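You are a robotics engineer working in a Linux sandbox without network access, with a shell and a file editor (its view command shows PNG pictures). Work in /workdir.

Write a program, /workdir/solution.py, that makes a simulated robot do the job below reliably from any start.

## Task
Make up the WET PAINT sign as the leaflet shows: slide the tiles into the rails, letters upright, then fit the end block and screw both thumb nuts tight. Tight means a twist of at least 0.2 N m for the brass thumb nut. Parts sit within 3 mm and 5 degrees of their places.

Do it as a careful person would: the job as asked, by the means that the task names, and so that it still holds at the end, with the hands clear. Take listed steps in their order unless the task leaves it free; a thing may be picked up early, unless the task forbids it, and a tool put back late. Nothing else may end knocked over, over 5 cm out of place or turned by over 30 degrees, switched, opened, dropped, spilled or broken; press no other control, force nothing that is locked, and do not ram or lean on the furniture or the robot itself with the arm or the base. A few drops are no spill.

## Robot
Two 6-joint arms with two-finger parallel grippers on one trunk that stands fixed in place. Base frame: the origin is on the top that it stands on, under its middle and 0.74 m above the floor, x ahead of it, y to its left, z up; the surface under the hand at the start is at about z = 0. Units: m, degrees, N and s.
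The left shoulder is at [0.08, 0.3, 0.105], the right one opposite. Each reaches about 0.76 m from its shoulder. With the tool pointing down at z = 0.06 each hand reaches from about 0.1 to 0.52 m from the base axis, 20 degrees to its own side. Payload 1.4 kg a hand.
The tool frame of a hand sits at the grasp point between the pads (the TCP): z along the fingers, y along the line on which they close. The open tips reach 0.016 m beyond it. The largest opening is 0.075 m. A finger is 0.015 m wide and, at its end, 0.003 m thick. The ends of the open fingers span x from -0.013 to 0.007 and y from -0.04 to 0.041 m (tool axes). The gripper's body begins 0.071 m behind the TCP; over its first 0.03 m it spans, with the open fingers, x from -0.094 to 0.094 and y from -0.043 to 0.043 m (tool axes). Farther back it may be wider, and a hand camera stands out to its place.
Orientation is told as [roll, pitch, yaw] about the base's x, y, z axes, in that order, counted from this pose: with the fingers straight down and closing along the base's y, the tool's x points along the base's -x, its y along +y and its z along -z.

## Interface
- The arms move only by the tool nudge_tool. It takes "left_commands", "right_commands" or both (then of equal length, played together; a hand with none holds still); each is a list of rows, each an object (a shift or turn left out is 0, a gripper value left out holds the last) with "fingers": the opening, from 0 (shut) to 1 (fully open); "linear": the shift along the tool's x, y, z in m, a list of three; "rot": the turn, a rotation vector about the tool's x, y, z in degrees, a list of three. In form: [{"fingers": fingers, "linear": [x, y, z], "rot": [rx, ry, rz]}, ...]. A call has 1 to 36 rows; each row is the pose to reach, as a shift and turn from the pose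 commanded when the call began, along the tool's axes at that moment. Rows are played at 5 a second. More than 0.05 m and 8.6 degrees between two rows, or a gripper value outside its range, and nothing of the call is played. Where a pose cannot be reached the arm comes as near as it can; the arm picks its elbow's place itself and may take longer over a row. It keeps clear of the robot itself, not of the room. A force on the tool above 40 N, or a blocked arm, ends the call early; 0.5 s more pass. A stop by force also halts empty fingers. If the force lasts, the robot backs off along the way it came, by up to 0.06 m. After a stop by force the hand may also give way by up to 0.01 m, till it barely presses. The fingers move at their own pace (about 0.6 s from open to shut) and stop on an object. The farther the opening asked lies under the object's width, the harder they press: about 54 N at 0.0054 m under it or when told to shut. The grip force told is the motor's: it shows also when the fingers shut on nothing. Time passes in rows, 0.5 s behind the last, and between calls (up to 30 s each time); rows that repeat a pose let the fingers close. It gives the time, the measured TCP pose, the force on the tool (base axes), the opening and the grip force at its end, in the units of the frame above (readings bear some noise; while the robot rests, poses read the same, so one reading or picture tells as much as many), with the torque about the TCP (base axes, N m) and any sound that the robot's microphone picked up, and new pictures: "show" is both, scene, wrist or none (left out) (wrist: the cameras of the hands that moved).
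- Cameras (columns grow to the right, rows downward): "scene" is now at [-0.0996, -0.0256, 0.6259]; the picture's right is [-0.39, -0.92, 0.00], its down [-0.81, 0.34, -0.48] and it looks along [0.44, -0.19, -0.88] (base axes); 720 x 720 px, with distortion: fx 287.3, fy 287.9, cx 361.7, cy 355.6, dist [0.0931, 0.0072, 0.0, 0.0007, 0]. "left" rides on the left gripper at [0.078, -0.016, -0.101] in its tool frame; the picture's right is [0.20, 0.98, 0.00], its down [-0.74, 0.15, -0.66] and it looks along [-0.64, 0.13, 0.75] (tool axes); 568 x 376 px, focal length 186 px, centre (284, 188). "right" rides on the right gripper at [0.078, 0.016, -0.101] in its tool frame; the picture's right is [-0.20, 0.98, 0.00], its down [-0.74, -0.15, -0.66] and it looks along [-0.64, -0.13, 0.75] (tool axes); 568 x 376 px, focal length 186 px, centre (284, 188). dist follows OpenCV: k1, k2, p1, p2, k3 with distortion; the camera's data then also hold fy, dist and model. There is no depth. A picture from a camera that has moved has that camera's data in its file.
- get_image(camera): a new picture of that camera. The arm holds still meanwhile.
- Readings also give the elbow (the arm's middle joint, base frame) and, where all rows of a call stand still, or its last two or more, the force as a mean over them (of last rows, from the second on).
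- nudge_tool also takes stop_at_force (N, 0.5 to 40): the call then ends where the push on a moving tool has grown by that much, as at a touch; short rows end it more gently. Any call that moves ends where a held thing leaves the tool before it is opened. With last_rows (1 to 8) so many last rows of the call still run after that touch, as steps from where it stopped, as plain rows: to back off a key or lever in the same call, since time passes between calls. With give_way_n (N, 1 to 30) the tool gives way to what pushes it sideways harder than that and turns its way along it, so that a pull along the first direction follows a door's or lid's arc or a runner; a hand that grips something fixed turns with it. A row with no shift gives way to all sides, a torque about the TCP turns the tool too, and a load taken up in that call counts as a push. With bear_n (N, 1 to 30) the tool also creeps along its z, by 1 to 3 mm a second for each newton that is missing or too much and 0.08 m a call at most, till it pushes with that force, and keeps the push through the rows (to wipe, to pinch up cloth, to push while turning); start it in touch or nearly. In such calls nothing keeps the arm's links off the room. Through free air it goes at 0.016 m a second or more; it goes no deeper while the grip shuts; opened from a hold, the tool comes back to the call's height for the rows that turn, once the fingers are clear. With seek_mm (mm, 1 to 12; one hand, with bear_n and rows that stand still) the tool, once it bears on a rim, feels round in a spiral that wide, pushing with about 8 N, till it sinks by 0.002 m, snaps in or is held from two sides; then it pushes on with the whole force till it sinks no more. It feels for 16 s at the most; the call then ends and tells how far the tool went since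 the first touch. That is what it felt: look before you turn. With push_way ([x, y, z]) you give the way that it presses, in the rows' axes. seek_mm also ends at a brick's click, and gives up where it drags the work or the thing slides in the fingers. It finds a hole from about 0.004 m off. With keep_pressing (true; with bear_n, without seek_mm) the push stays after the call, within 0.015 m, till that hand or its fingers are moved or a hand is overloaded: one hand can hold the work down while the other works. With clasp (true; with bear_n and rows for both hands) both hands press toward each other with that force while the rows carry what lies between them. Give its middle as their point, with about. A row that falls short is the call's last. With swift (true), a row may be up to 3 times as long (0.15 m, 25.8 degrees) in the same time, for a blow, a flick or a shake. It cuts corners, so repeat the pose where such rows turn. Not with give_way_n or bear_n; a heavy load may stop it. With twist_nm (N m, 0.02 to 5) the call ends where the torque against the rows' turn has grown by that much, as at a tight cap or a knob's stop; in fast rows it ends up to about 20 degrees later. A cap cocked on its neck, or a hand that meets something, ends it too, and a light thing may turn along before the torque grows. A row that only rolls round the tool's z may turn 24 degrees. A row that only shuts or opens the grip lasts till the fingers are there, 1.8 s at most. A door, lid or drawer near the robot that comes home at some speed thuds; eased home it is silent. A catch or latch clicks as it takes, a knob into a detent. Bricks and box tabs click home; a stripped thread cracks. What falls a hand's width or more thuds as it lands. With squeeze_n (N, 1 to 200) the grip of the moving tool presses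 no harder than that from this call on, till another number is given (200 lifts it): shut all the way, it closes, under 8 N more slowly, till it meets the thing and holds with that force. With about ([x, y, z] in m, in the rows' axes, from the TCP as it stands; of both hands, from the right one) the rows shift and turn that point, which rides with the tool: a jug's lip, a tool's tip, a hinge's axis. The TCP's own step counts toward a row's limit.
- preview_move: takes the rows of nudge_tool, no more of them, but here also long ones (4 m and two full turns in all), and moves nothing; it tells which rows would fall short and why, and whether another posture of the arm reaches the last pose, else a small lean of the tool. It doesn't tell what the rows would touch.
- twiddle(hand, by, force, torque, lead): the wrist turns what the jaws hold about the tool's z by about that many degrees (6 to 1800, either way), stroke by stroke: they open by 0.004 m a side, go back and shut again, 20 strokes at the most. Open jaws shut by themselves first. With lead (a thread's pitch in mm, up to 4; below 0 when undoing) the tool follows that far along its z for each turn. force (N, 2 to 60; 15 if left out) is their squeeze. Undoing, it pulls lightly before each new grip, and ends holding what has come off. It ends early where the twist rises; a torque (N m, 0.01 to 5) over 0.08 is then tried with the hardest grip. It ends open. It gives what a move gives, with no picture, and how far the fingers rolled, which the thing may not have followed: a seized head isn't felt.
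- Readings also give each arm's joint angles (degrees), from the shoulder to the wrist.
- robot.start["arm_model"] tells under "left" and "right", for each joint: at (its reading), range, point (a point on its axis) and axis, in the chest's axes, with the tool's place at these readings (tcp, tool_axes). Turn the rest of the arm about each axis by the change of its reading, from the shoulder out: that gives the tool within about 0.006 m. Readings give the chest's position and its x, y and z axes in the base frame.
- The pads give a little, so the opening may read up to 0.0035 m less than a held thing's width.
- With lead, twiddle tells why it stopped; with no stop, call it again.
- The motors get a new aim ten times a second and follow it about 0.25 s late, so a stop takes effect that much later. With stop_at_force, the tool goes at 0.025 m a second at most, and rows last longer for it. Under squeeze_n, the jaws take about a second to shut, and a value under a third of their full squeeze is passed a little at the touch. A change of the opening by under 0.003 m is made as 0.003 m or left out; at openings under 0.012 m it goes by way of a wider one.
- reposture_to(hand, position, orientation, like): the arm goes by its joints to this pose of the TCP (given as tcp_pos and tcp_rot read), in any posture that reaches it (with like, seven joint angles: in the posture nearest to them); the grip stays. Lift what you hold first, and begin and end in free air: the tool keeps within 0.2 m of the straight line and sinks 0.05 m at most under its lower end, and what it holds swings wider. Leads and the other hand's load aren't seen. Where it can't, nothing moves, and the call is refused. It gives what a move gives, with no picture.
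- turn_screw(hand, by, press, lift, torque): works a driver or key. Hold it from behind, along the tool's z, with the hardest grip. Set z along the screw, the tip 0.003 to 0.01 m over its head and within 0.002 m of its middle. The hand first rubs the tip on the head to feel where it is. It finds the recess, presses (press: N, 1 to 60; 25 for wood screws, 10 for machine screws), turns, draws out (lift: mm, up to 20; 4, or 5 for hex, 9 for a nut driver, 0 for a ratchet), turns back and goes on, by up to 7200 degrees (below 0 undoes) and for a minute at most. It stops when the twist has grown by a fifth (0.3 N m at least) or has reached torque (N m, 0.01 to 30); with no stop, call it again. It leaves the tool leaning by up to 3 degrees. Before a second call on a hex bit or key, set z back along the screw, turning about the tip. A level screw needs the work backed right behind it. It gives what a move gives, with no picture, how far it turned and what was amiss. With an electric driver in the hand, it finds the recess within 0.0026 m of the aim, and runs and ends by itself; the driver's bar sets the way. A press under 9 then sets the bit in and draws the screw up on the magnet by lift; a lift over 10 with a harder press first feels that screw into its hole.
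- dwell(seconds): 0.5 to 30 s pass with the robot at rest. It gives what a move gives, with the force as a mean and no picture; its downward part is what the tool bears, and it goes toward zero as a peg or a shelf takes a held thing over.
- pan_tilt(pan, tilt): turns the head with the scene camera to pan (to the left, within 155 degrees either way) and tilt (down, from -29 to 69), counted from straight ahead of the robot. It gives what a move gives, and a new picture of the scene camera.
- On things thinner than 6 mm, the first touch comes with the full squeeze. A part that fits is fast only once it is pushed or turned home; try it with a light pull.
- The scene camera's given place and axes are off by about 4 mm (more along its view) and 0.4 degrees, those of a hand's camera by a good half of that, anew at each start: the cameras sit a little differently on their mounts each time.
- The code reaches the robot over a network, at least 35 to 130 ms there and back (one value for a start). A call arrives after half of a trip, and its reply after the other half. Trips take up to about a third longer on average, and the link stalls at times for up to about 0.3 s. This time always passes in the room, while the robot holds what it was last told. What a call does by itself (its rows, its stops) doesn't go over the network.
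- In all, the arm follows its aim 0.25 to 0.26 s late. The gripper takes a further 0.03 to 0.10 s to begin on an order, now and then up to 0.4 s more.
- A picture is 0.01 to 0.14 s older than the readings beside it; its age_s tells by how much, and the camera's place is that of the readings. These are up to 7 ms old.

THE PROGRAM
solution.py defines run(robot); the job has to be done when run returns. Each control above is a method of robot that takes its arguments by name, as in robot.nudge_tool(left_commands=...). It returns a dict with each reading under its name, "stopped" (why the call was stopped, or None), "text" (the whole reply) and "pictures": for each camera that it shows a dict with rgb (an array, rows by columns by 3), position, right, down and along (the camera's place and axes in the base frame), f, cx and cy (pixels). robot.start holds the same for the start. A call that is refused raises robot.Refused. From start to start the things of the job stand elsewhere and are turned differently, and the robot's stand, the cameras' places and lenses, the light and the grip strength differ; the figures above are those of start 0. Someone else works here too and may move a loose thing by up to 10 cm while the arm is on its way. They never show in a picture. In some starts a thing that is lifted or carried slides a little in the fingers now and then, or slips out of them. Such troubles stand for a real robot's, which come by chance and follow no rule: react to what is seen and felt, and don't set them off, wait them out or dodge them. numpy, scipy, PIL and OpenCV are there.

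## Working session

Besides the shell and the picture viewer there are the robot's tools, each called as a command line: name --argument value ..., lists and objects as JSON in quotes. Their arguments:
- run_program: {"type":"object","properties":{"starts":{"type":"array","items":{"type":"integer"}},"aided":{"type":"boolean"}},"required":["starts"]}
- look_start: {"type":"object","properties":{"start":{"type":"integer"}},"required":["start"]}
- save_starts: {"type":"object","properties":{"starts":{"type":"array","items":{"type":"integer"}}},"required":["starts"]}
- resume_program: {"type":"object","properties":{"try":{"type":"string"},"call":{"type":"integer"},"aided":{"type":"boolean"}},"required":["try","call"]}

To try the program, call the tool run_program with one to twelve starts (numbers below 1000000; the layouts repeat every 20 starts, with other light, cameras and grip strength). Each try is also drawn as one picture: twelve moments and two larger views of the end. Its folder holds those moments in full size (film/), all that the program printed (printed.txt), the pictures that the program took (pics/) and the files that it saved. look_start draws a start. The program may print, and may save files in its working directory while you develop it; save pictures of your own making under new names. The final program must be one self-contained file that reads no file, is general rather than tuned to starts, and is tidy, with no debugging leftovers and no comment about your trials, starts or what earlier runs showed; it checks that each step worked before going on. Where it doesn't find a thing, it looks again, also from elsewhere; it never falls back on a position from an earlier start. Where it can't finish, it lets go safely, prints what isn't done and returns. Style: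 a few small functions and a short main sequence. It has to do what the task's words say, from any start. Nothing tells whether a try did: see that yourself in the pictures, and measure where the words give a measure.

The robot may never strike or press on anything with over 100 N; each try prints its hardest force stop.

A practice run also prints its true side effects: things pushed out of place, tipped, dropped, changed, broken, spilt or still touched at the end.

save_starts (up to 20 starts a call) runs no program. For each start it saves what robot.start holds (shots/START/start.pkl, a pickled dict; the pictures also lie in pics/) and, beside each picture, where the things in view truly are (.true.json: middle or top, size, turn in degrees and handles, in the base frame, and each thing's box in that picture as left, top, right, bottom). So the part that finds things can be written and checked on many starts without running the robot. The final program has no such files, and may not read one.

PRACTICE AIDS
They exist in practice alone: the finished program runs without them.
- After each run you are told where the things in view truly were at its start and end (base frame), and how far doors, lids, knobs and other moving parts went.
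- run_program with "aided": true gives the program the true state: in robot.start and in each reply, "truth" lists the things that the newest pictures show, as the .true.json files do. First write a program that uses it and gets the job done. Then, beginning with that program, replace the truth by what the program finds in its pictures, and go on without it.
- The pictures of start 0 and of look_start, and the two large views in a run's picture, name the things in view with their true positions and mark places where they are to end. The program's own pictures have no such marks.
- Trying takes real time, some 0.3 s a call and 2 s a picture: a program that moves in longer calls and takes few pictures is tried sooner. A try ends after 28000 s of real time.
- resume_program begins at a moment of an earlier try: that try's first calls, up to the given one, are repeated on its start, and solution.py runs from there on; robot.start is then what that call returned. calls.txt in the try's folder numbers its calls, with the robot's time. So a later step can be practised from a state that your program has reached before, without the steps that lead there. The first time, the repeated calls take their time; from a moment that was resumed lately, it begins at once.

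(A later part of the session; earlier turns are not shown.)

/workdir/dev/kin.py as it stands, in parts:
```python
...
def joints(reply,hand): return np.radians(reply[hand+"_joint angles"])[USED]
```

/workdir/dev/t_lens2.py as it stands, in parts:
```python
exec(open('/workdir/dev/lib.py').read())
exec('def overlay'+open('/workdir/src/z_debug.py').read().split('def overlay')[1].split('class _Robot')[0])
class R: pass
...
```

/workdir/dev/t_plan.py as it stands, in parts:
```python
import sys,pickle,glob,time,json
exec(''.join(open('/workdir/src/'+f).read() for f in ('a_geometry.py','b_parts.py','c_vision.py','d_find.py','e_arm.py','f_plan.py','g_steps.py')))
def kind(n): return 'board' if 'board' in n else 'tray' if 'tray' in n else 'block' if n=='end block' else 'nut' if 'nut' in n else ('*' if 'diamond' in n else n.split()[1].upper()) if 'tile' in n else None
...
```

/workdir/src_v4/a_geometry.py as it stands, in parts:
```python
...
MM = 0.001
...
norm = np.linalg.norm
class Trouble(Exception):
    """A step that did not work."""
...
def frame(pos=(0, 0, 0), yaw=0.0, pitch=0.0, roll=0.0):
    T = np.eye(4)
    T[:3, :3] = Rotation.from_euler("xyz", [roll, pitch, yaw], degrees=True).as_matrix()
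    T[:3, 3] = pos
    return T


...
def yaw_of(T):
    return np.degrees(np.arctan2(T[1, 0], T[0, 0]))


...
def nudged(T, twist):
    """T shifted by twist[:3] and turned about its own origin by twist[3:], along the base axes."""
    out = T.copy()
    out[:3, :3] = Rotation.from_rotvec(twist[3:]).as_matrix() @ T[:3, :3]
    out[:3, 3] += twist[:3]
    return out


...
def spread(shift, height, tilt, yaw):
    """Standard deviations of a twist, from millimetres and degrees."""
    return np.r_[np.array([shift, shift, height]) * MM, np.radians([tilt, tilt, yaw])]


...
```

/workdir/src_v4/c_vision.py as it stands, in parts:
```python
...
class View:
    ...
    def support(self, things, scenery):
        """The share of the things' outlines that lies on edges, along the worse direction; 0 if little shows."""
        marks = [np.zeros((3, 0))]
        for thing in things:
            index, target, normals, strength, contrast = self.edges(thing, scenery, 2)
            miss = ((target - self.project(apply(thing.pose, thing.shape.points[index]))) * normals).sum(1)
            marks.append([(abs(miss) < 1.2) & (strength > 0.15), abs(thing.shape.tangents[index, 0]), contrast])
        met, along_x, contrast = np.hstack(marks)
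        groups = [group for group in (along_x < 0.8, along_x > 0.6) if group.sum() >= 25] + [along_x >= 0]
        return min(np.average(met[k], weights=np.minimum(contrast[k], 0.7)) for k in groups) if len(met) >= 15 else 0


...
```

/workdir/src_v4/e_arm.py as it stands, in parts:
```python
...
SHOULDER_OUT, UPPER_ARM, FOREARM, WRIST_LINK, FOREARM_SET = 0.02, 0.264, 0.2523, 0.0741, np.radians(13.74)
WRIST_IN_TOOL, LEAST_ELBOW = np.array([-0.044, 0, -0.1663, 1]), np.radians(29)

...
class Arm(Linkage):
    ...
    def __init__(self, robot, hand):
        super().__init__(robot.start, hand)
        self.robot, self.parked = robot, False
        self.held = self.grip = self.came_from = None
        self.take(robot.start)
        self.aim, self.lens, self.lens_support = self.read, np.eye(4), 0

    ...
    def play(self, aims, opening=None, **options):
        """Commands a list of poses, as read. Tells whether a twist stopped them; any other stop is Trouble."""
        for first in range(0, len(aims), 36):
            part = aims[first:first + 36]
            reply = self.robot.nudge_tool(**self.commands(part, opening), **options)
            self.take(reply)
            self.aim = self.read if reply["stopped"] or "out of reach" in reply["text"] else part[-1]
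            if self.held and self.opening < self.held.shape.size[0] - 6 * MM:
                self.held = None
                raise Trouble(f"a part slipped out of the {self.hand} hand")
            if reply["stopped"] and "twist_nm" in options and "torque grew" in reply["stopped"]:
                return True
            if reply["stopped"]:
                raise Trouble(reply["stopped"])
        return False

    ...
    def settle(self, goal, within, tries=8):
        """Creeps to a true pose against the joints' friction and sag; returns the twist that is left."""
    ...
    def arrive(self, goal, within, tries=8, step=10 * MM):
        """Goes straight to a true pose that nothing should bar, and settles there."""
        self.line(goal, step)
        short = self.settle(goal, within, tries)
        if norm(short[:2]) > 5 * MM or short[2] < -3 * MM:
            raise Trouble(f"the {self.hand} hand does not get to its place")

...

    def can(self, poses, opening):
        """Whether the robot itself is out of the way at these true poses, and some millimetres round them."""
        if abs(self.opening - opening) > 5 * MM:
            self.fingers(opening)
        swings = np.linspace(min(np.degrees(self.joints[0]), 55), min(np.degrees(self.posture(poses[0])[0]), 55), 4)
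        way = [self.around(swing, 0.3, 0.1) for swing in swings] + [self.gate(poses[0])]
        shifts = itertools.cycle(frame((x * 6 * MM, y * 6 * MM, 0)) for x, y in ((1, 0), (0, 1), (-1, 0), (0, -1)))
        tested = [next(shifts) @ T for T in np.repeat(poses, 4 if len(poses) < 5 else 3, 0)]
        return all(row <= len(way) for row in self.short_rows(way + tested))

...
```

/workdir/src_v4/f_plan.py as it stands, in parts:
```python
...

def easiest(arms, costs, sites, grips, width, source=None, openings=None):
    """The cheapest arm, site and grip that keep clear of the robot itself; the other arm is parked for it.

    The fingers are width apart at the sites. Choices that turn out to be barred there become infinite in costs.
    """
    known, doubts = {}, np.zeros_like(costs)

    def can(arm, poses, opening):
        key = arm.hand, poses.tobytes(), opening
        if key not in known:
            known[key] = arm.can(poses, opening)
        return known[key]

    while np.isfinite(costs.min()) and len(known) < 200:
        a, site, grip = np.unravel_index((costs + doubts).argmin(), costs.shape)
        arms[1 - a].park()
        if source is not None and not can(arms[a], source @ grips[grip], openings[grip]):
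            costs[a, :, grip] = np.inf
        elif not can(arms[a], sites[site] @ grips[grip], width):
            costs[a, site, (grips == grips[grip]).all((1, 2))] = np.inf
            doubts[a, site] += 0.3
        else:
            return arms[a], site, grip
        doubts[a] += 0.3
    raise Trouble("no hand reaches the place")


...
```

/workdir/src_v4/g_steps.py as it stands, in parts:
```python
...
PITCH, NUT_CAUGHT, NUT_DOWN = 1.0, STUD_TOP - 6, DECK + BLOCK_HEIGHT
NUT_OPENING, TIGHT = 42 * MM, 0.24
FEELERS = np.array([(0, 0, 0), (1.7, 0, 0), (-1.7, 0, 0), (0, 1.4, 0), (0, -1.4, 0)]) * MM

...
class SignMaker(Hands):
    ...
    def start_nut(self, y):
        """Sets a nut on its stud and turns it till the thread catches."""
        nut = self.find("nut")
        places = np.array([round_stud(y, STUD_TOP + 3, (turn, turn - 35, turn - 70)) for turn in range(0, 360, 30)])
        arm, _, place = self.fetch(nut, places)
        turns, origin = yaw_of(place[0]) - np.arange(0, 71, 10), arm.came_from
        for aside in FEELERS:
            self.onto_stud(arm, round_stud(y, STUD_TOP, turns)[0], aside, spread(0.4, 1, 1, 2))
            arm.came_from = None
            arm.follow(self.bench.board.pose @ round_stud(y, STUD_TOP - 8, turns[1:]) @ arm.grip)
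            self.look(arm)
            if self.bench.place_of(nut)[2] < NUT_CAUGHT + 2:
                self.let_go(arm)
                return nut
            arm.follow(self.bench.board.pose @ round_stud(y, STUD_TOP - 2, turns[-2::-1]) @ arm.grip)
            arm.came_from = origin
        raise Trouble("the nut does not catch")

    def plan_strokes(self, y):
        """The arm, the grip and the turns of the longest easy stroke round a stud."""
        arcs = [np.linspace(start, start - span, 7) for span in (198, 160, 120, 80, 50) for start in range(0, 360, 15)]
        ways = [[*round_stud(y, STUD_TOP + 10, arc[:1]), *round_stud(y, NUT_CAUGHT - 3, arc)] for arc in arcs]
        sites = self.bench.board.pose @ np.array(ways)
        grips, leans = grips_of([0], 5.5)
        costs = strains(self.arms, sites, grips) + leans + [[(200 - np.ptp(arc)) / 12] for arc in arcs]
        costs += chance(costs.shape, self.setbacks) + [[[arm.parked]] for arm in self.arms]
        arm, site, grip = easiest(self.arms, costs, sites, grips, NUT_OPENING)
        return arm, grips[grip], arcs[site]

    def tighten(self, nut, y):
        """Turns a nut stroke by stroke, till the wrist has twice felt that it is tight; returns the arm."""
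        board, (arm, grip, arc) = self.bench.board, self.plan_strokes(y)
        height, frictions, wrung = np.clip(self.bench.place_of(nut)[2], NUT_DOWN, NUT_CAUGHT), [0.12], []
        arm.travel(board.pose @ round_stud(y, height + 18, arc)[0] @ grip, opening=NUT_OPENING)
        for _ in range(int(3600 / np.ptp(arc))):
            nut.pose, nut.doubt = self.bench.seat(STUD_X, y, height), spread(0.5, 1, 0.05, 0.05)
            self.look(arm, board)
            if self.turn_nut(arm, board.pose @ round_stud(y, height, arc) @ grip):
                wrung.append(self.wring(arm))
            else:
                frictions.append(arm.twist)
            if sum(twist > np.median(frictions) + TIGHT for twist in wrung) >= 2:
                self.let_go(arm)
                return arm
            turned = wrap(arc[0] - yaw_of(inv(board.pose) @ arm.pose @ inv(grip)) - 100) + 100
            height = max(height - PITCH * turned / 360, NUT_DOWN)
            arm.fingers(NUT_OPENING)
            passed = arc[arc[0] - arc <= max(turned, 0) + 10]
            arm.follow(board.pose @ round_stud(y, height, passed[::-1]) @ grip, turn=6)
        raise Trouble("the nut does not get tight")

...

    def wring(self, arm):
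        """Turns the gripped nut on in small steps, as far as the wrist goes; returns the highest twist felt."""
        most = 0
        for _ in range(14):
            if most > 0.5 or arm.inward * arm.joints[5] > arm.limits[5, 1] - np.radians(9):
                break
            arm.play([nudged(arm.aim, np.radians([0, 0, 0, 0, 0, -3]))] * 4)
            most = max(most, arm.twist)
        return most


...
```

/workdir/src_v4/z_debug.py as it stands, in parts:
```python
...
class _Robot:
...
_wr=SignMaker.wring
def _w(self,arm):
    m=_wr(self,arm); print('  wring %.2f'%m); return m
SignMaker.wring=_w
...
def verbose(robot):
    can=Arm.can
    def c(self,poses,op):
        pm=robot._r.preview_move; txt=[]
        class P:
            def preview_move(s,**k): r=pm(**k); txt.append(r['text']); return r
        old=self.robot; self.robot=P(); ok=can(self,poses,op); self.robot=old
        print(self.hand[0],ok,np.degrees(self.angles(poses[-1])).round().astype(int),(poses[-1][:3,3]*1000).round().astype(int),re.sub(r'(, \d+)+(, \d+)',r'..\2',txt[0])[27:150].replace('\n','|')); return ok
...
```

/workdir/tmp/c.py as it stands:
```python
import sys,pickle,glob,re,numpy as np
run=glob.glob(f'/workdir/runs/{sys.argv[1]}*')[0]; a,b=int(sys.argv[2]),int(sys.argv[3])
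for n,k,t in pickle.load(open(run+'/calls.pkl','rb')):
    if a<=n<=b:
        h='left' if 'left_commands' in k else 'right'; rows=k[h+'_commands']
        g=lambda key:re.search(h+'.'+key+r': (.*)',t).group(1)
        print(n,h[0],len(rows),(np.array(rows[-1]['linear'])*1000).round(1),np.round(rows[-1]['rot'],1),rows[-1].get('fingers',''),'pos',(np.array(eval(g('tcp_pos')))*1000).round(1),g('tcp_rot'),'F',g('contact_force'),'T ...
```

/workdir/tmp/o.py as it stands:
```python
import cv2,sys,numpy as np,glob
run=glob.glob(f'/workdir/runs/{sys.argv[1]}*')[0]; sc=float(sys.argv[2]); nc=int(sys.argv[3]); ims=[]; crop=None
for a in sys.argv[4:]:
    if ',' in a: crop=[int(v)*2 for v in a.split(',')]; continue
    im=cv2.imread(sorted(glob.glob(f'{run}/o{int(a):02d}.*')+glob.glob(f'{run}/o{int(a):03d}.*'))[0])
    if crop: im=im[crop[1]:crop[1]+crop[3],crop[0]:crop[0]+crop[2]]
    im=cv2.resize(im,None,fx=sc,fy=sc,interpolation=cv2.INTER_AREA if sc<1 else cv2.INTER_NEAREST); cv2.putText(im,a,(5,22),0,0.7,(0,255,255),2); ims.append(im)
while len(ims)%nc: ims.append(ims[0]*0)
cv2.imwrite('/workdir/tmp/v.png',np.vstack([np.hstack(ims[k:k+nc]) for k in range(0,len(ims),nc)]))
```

```bash
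cd /workdir && grep -B16 -A3 'does not get to its place' runs/034_start119/out.txt | cut -c1-150;  grep -B3 -A2 '\-4.9  0.4 -2.4' runs/034_start119/out.txt | cut -c1-150; grep -B5 -A2 'sits badly' runs/034_start129/out.txt | cut -c1-150; grep -B3 -A12 'settle left \[-0.5 -0.3 -2.8' runs/034_start110/out.txt | cut -c1-170
```

```text
 L87 c532 r [-1.   0.4 -0.1  0.1  0.1  0.2] >board:0.81 @[136.6  73.8  29.1   0.2]
   stroke twist 0.04
 L88 c539 r [-0.1 -0.6 -0.3 -0.2 -0.  -0.2] >board:0.80 @[136.6  73.7  28.7   0. ]
   stroke twist 0.08
 L89 c546 r [ 0.9 -0.5  0.8  0.2  0.   0.1] >board:0.79 @[136.6  73.6  28.4  -0. ]
   stroke twist -0.01
 L90 c554 r [ 0.  -0.4 -0.3 -0.1  0.1  0. ] >board:0.79 @[136.7  73.5  28.    0. ]
   stroke twist 0.03
 L91 c561 r [-0.1  0.6  0.3  0.  -0.  -0. ] >board:0.77 @[136.6  73.7  27.4   0. ]
   stroke twist 0.07
 L92 c571 r [ 0.1 -0.3 -0.1 -0.   0.  -0. ] >board:0.79 @[136.6  73.5  27.1   0.1]
   stroke twist 0.1
 L93 c578 r [ 0.1  0.2  0.1  0.1 -0.   0. ] >board:0.78 @[136.6  73.6  26.6   0. ]
   stroke twist 0.09
 L94 c585 r [ 0.1  0.2  0.2  0.  -0.  -0. ] >board:0.78 @[136.7  73.7  26.1   0.1]
   settle left [-0.7 -1.1 -4.6 -0.3  0.5  0. ] 4
a thumb nut: the right hand does not get to its place
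 S95 board[264, -18, 0]:0.87 tray:0.83 tray:0.75 nut[248, -314, 3]:0.70 nut[418, -13, 26]:0.40
 strokes right lean 8 [120. -40.]
 L96 c603 r [ 0.3 -0.2  1.1 -0.1 -0.   0. ] >board:0.81 @[136.3  73.7  26.1   0. ]
 L32 c169 l [-0.  -0.4  0.1 -0.1  0.  -0. ] >*:0.90 @[95.7 36.5 13.6  0.2]
== pushing *WET* home t=294 call [169]
 L33 c173 l [-1.  -0.5  0.1  0.   0.  -0.1] >board:0.81
   settle left [-4.9  0.4 -2.4 -0.   0.2 -0.1] 2
 L34 c180 l [ 0.9  0.9 -0.3  0.  -0.1  0.1] >*:0.79 @[87.3 36.2 13.6  0.2]
== tile 1 of PAINT t=307 call [180]
== tile 4 of *WET* t=290 call [154]
 plan T [ 375. -192.    4.] right turn 0 lean 0 op 74 relay [240. -60.] 90 calls 8
 L28 c165 r [-0.9  0.9  0.8  0.1  0.   0. ] >T:0.98
 L29 c167 r [-0.1  0.6  0.2  0.1 -0.   0.1] >T:0.98
 L30 c177 r FAIL[ 0.1 -0.2 -0.2 -0.  -0.  -0. ]  held [0. 0. 0. 0. 0. 0.] 0.00
tile 4 of *WET*: the T sits badly in the hand
 L31 c181 r [-0.5  1.2  0.4  0.1  0.1  0.1]  held [-1.   1.2 -0.8 -0.2 -0.5  0.2] 0.93
 S32 board[273, 121, 0]:0.79 *:0.33 W:0.95 E:0.99 tray:0.78 tray:0.73 *:0.87 A:0.73 T:0.90 T:0.91 N:0.98 P:0.93 I:0.87 nut[115, -132, 0]:0.70 nut[262,
 L73 c445 r [-0.9  0.2 -0.9 -0.2  0.1 -0. ] >board:0.83 held [-0.3  0.1  0.6 -0.1  0.3  0.1] 0.93 @[136.1  -2.1  50.   -0.5] @[136.1  -2.1  50.   -0.5]
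 L74 c447 r [ 0.3 -0.1 -0.1  0.  -0.   0. ] >board:0.83 held [ 0.4 -0.5 -0.4 -0.   0.   0.1] 0.90 @[136.2  -1.8  41.7  -0.2] @[136.2  -1.8  41.7  -0.2]
 L75 c456 r [ 0.2 -0.3 -0.3  0.   0.  -0. ] >board:0.85 held [-0.5 -0.1 -0.4  0.1  0.1 -0. ] 0.84 @[137.6   0.3  38.7  -0.1] @[137.6   0.3  38.7  -0.1]
   settle left [-0.5 -0.3 -2.8  0.1 -0.  -0.1] 5
 L76 c464 r [ 0.  -0.1  0.2 -0.  -0.   0. ] >board:0.83 held [-0.1  0.   0.8  0.1  1.8 -0. ] 0.93 @[136.2  -2.1  45.7   0.2] @[136.2  -2.1  45.7   0.2]
 L77 c466 r [-0.4  0.5 -0.1 -0.   0.   0. ] >board:0.83 held [ 0.5  0.2 -0.3 -0.  -0.4 -0.1] 0.81 @[134.8  -1.2  37.9   0.2] @[134.8  -1.2  37.9   0.2]
 L78 c477 r [ 0.6 -0.5  0.2  0.1  0.  -0. ] >board:0.84 held [ 0.3  0.5 -0.4  0.1  0.4  0.2] 0.74 @[137.5  -1.8  39.5  -0.3] @[137.5  -1.8  39.5  -0.3]
   settle left [ 0.8 -1.  -3.3 -0.   0.2 -0.1] 5
 L79 c490 r [ 0.1 -0.2  0.2 -0.  -0.  -0. ] >board:0.84 held [ 0.1 -0.8 -0.1 -0.4  1.7 -0.1] 0.71 @[137.6  -0.2  48.6   0.1] @[137.6  -0.2  48.6   0.1]
 L80 c492 r [-0.4  0.2 -0.2 -0.   0.   0. ] >board:0.85 held [ 0.5  0.3  0.2 -0.2 -0.   0.1] 0.78 @[136.2  -0.7  34.8   0.2] @[136.2  -0.7  34.8   0.2]
 L81 c502 r [ 0.5 -0.1 -0.   0.1 -0.  -0.1] >board:0.87 held [-0.3  0.4 -0.6  0.2  0.3  0.1] 0.74 @[137.5   1.5  39.7  -0.2] @[137.5   1.5  39.7  -0.2]
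   settle left [ 1.1  0.1  0.9  0.3  0.  -0.1] 5
 L82 c520 r [-0.4  0.3 -0.3 -0.  -0.  -0.1] >block:0.82 @[136.   -0.1  14.3   0.1]
== a thumb nut t=847 call [520]
 plan nut [ 157. -162.    0.] left turn 180 lean 8 op 42 5 calls 10
 L83 c533 l [ 0.  -0.3  0.4 -0.1 -0.  -0.2] >nut:0.96
```

```bash
cd /workdir && python3 tmp/c.py 034_start119 583 591 | cut -c1-160;  python3 tmp/c.py 034_start110 457 465 | cut -c1-160; python3 tmp/o.py 034_start129 0.7 2 30 31
```

```text
583 r 1 [-0.  0.  0.] [-0. -0. -0.] 0.56 pos [418.  -15.6  47.2] [0.1, -6.8, -68.9] F [1.2, 0.0, -0.5] T [0.0, 0.02, -0.01] 0.0416
584 r 31 [-4.8 -5.4  1.3] [ -21.9    2.3 -158.5]  pos [416.8 -22.6  45.2] [1.9, -8.5, 90.1] F [-6.7, -7.3, -3.5] T [0.1, -0.04, -0.02] 0.0416
586 r 1 [0.2 0.2 0.2] [-0.  0. -0.]  pos [417.1 -22.4  45.4] [1.9, -8.7, 90.2] F [2.0, 1.5, -0.3] T [-0.04, -0.01, -0.02] 0.0416
587 r 1 [-1.8  1.6 -1.4] [ 0.  -0.2 -0.5]  pos [415.7 -20.8  45.9] [1.9, -8.8, 91.0] F [2.7, 2.4, 1.7] T [-0.04, -0.02, -0.01] 0.0416
588 r 1 [-0.3  0.4 -1.3] [ 0.2 -0.1  0.2]  pos [413.5 -21.   46.9] [1.8, -8.9, 90.9] F [-2.6, -2.8, -1.3] T [0.02, -0.04, -0.01] 0.0416
589 r 1 [-0.3 -1.7 -0.4] [ 0.1 -0.   0.1]  pos [414.5 -20.8  48.8] [1.7, -9.0, 90.9] F [-2.0, -1.0, -1.6] T [0.01, 0.0, 0.01] 0.0416
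590 r 1 [ 0.1 -0.8  1.3] [-0.   0.   0.2]  pos [416.  -19.7  51.9] [1.3, -9.2, 90.8] F [-6.0, -4.7, -2.3] T [0.04, -0.04, 0.03] 0.0416
591 r 1 [ 0.  0. -0.] [0. 0. 0.] 0.6613333333333333 pos [416.3 -19.2  49.5] [1.4, -9.3, 90.8] F [2.0, 1.9, 0.3] T [0.0, 0.06, 0.0] 0.0496
457 r 1 [ 0.2  0.2 -0.8] [-0.1 -0.1 -0.1]  pos [387.7 -16.9  63.3] [-2.4, -9.2, 69.5] F [-7.9, -6.0, -4.3] T [0.05, -0.07, -0.01] 0.0481
458 r 1 [1.1 0.3 6. ] [-0.1 -0.3 -0. ]  pos [388.9 -16.3  61.8] [-2.5, -9.7, 69.5] F [2.1, 3.0, 1.9] T [-0.23, 0.11, -0.03] 0.0481
459 r 1 [1.6 1.  3.2] [-0.2  0.2 -0. ]  pos [388.6 -16.4  61.6] [-2.8, -10.2, 69.5] F [2.9, 1.7, 2.7] T [-0.24, 0.16, 0.03] 0.0481
460 r 1 [0.9 0.7 0. ] [-0.5  0.6 -0. ]  pos [388.1 -17.4  60.5] [-2.5, -9.8, 69.6] F [-6.7, -6.0, -2.0] T [-0.07, -0.09, 0.05] 0.0481
461 r 1 [0.  0.6 1.1] [-0.2  0.3  0.1]  pos [388.5 -17.2  60. ] [-2.1, -9.1, 69.5] F [6.5, 5.7, 3.7] T [-0.29, 0.12, 0.1] 0.0481
462 r 1 [0.2 0.8 0.5] [ 0.2 -0.3 -0. ]  pos [388.1 -16.7  59.3] [-2.3, -9.4, 69.6] F [2.2, 1.5, 2.7] T [-0.14, 0.08, -0.03] 0.0481
463 r 3 [ -2.9  -2.8 -19. ] [ 0.6 -0.6  0. ]  pos [386.1 -18.7  69.8] [-2.1, -8.9, 69.7] F [2.9, 2.2, 0.4] T [-0.01, 0.03, -0.03] 0.0481
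465 r 1 [2.1 0.3 8.2] [-0.2 -1.8  0.1]  pos [385.6 -18.1  61.9] [-2.3, -10.5, 69.6] F [3.3, 2.7, 0.8] T [-0.01, 0.0, 0.01] 0.0481
```

View /workdir/tmp/v.png

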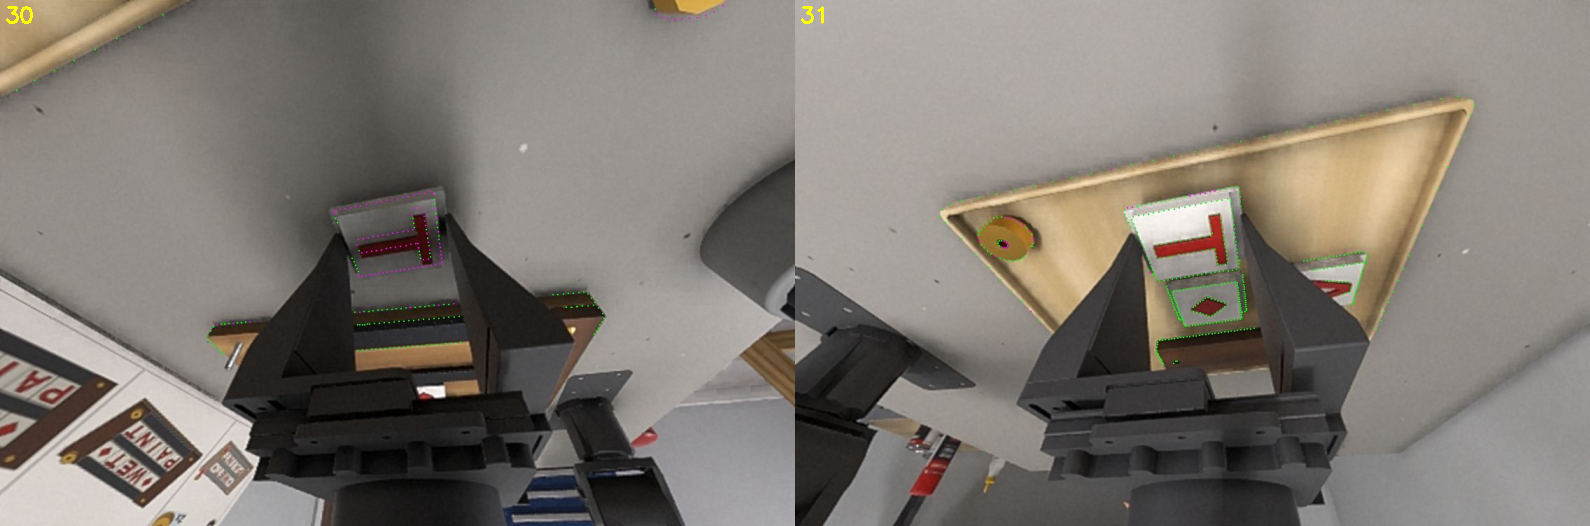

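```bash
cd /workdir && python3 - <<'E'
def sub(f,a,b,n=1):
    p='/workdir/src/'+f; s=open(p).read(); assert s.count(a)==n,(f,a,s.count(a)); open(p,'w').write(s.replace(a,b))
sub('c_vision.py','''        return min(np.average(met[k], weights=np.minimum(contrast[k], 0.7)) for k in groups) if len(met) >= 15 else 0
''','''        weights = np.minimum(contrast, 0.7) ** 2
        return min(np.average(met[k], weights=weights[k]) for k in groups) if len(met) >= 15 else 0
''')
e='e_arm.py'
sub(e,'''        short = self.settle(goal, within, tries)
        if norm''','''        self.settle(goal, within, tries)
        short = self.settle(goal, spread(3, 2.5, 4, 4), 4)
        if norm''')
sub(e,'''    def can(self, poses, opening):
        """Whether the robot itself is out of the way at these true poses, and some millimetres round them."""
''','''    def can(self, poses, opening, margin):
        """Whether the robot itself is out of the way at these true poses, even this much nearer to its posts."""
''')
sub(e,'''        shifts = itertools.cycle(frame((x * 6 * MM, y * 6 * MM, 0)) for x, y in ((1, 0), (0, 1), (-1, 0), (0, -1)))
        tested = [next(shifts) @ T for T in np.repeat(poses, 4 if len(poses) < 5 else 3, 0)]
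''','''        tested = [frame((*margin * gap / norm(gap), 0)) @ T
                  for T in poses for gap in sorted(POSTS - T[:2, 3], key=norm)[:2]]
''')
sub(e,'''WRIST_IN_TOOL, LEAST_ELBOW =''','''POSTS = np.array([(0.1, 0.3), (0, 0), (0.1, -0.3)])
WRIST_IN_TOOL, LEAST_ELBOW =''')
sub(e,'''            self.aim = self.read if reply["stopped"] or "out of reach" in reply["text"] else part[-1]
''','''            self.barred = "out of reach" in reply["text"]
            self.aim = self.read if reply["stopped"] or self.barred else part[-1]
''')
sub(e,'''        self.robot, self.parked = robot, False
''','''        self.robot, self.parked, self.barred = robot, False, False
''')
f='f_plan.py'
sub(f,'source=None, openings=None):','source=None, openings=None, margin=6 * MM):')
sub(f,'arm.can(poses, opening)','arm.can(poses, opening, margin)')
g='g_steps.py'
sub(g,'(turn, turn - 35, turn - 70)) for turn in range(0, 360, 30)])','turn - STARTING_TURN) for turn in range(0, 360, 30)])')
sub(g,'yaw_of(place[0]) - np.arange(0, 71, 10), arm.came_from','yaw_of(place[0]) - STARTING_TURN, arm.came_from')
sub(g,'''NUT_OPENING, TIGHT = 42 * MM, 0.24
''','''NUT_OPENING, STARTING_TURN = 42 * MM, np.arange(0, 71, 10)
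TIGHT, AMPLY_TIGHT = 0.24, 0.33
''')
sub(g,'np.linspace(start, start - span, 7) for span in (198, 160, 120, 80, 50) for start in range(0, 360, 15)]','start - np.linspace(0, span, 13) for span in (198, 160, 120, 80, 50) for start in range(0, 360, 15)]')
sub(g,'easiest(self.arms, costs, sites, grips, NUT_OPENING)','easiest(self.arms, costs, sites, grips, NUT_OPENING, margin=(12 - self.setbacks) * MM)')
sub(g,'''                wrung.append(self.wring(arm))
            else:
                frictions.append(arm.twist)
''','''                wrung.append(self.wring(arm, np.median(frictions) + AMPLY_TIGHT))
            else:
                frictions.append(arm.twist)
            if arm.barred:
                raise Trouble("the robot itself is in the way of the turn")
''')
sub(g,'''    def wring(self, arm):
        """Turns the gripped nut on in small steps, as far as the wrist goes; returns the highest twist felt."""
        most = 0
        for _ in range(14):
            if most > 0.5 or arm.inward * arm.joints[5] > arm.limits[5, 1] - np.radians(9):
                break
            arm.play([nudged(arm.aim, np.radians([0, 0, 0, 0, 0, -3]))] * 4)
            most = max(most, arm.twist)
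        return most
''','''    def wring(self, arm, enough):
        """Turns the nut on in small steps, up to a twist, a slip or the wrist's end; returns the highest twist."""
        most = 0
        for _ in range(14):
            if arm.barred or arm.inward * arm.joints[5] > arm.limits[5, 1] - np.radians(9):
                break
            arm.play([nudged(arm.aim, np.radians([0, 0, 0, 0, 0, -3]))] * 4)
            most = max(most, arm.twist)
            if most > enough or arm.twist < most - 0.12:
                break
        return most
''')
d='z_debug.py'
sub(d,'''def _w(self,arm):
    m=_wr(self,arm); print('  wring %.2f'%m); return m''','''def _w(self,arm,e):
    m=_wr(self,arm,e); print('  wring %.2f/%.2f'%(m,e-AMPLY_TIGHT)); return m''')
sub(d,'def c(self,poses,op):','def c(self,poses,op,mg):'); sub(d,'ok=can(self,poses,op)','ok=can(self,poses,op,mg)')
E
./mk.sh z_debug.py; awk 'length>120{print FILENAME": "FNR": "length}' src/[a-g]_*.py; cat dev/t_plan.py | head -30
```

```text
1609 solution.py
import sys,pickle,glob,time,json
exec(''.join(open('/workdir/src/'+f).read() for f in ('a_geometry.py','b_parts.py','c_vision.py','d_find.py','e_arm.py','f_plan.py','g_steps.py')))
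def kind(n): return 'board' if 'board' in n else 'tray' if 'tray' in n else 'block' if n=='end block' else 'nut' if 'nut' in n else ('*' if 'diamond' in n else n.split()[1].upper()) if 'tile' in n else None
Arm.can=lambda s,p,o:True; Arm.park=lambda s:None
for n in map(int,sys.argv[1:]):
    class R: start=pickle.load(open(f'/workdir/shots/{n}/start.pkl','rb'))
    m=SignMaker(R); b=m.bench
    for x in json.load(open(glob.glob(f'/workdir/shots/{n}/pics/*scene.true.json')[0]))['things']:
        k=kind(x['name'])
        if k:
            t=Thing(k,frame((*x['centre'][:2],x['foot_top_z'][0]),x['yaw']))
            if k=='board': b.board=t
            else: (b.trays if k=='tray' else b.loose).append(t)
    out=[]; t0=time.time()
    for p in b.loose:
        if p.kind=='nut': places=np.array([on_board(*[(STUD_X, STUD_Y, STUD_TOP + 3, turn - k) for k in (0, 35, 70)]) for turn in range(0, 360, 30)])
        elif p.kind=='block': places=np.array([on_board(*[(STUD_X, 0, z, turn) for z in (STUD_TOP, STUD_TOP + 5, DECK)]) for turn in (0, 180)])
        else: places=on_board((APRON_X, ROW_Y, DECK + 15), (APRON_X, ROW_Y, DECK), (77, ROW_Y, DECK))[None]
        a,g,o,goal=plan_move(m.arms,b.things,p,b.board.pose@places,0)
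        out.append('%s:%s%.0f/%.0f/%.0f%s'%(p.kind[:2],a.hand[0],yaw_of(g@DOWN),tilt_of(g@DOWN),o*1000,'' if np.ndim(goal)==0 else '>%d,%d'%tuple(goal[:2,3]*1000)))
    a,g,arc=m.plan_strokes(STUD_Y)
    print(n,' '.join(out),a.hand[0],np.ptp(arc),'%.0fs'%(time.time()-t0))
```

```bash
cd /workdir && python3 - <<'E'
def sub(f,a,b,n=1):
    p='/workdir/src/'+f; s=open(p).read(); assert s.count(a)==n,(f,a,s.count(a)); open(p,'w').write(s.replace(a,b))
g='g_steps.py'
sub(g,'''            if arm.barred:
                raise Trouble("the robot itself is in the way of the turn")
''','')
sub(g,'''            if arm.barred or arm.inward * arm.joints[5] >''','''            if arm.barred:
                raise Trouble("the robot itself is in the way of the turn")
            if arm.inward * arm.joints[5] >''')
E
sed -i 's/lambda s,p,o:True/lambda s,p,o,m:True/' dev/t_plan.py; ./mk.sh z_debug.py; python3 dev/t_find.py | cut -c1-60 | head -3; python3 dev/t_plan.py 3 | cut -c1-250
```

```text
1609 solution.py
start22 16 15 board:4/0 tray:754/-18 tray:13/0 *:9/0 A:9/0 T
start23 16 15 board:4/0 tray:750/6 tray:5/0 *:6/0 A:6/-1 T:5
start27 16 15 board:3/0 tray:754/1 tray:6/0 A:5/0 *:4/0 W:4/
3 *:l90/0/60 W:r90/0/52 E:l90/0/60 T:l90/0/60 *:r90/8/60 P:l90/0/60 A:r90/0/60 I:l90/0/60 N:l90/0/60 T:r90/8/52 bl:r90/0/56 nu:r-150/0/42 nu:r120/0/42 r 198.0 5s
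```

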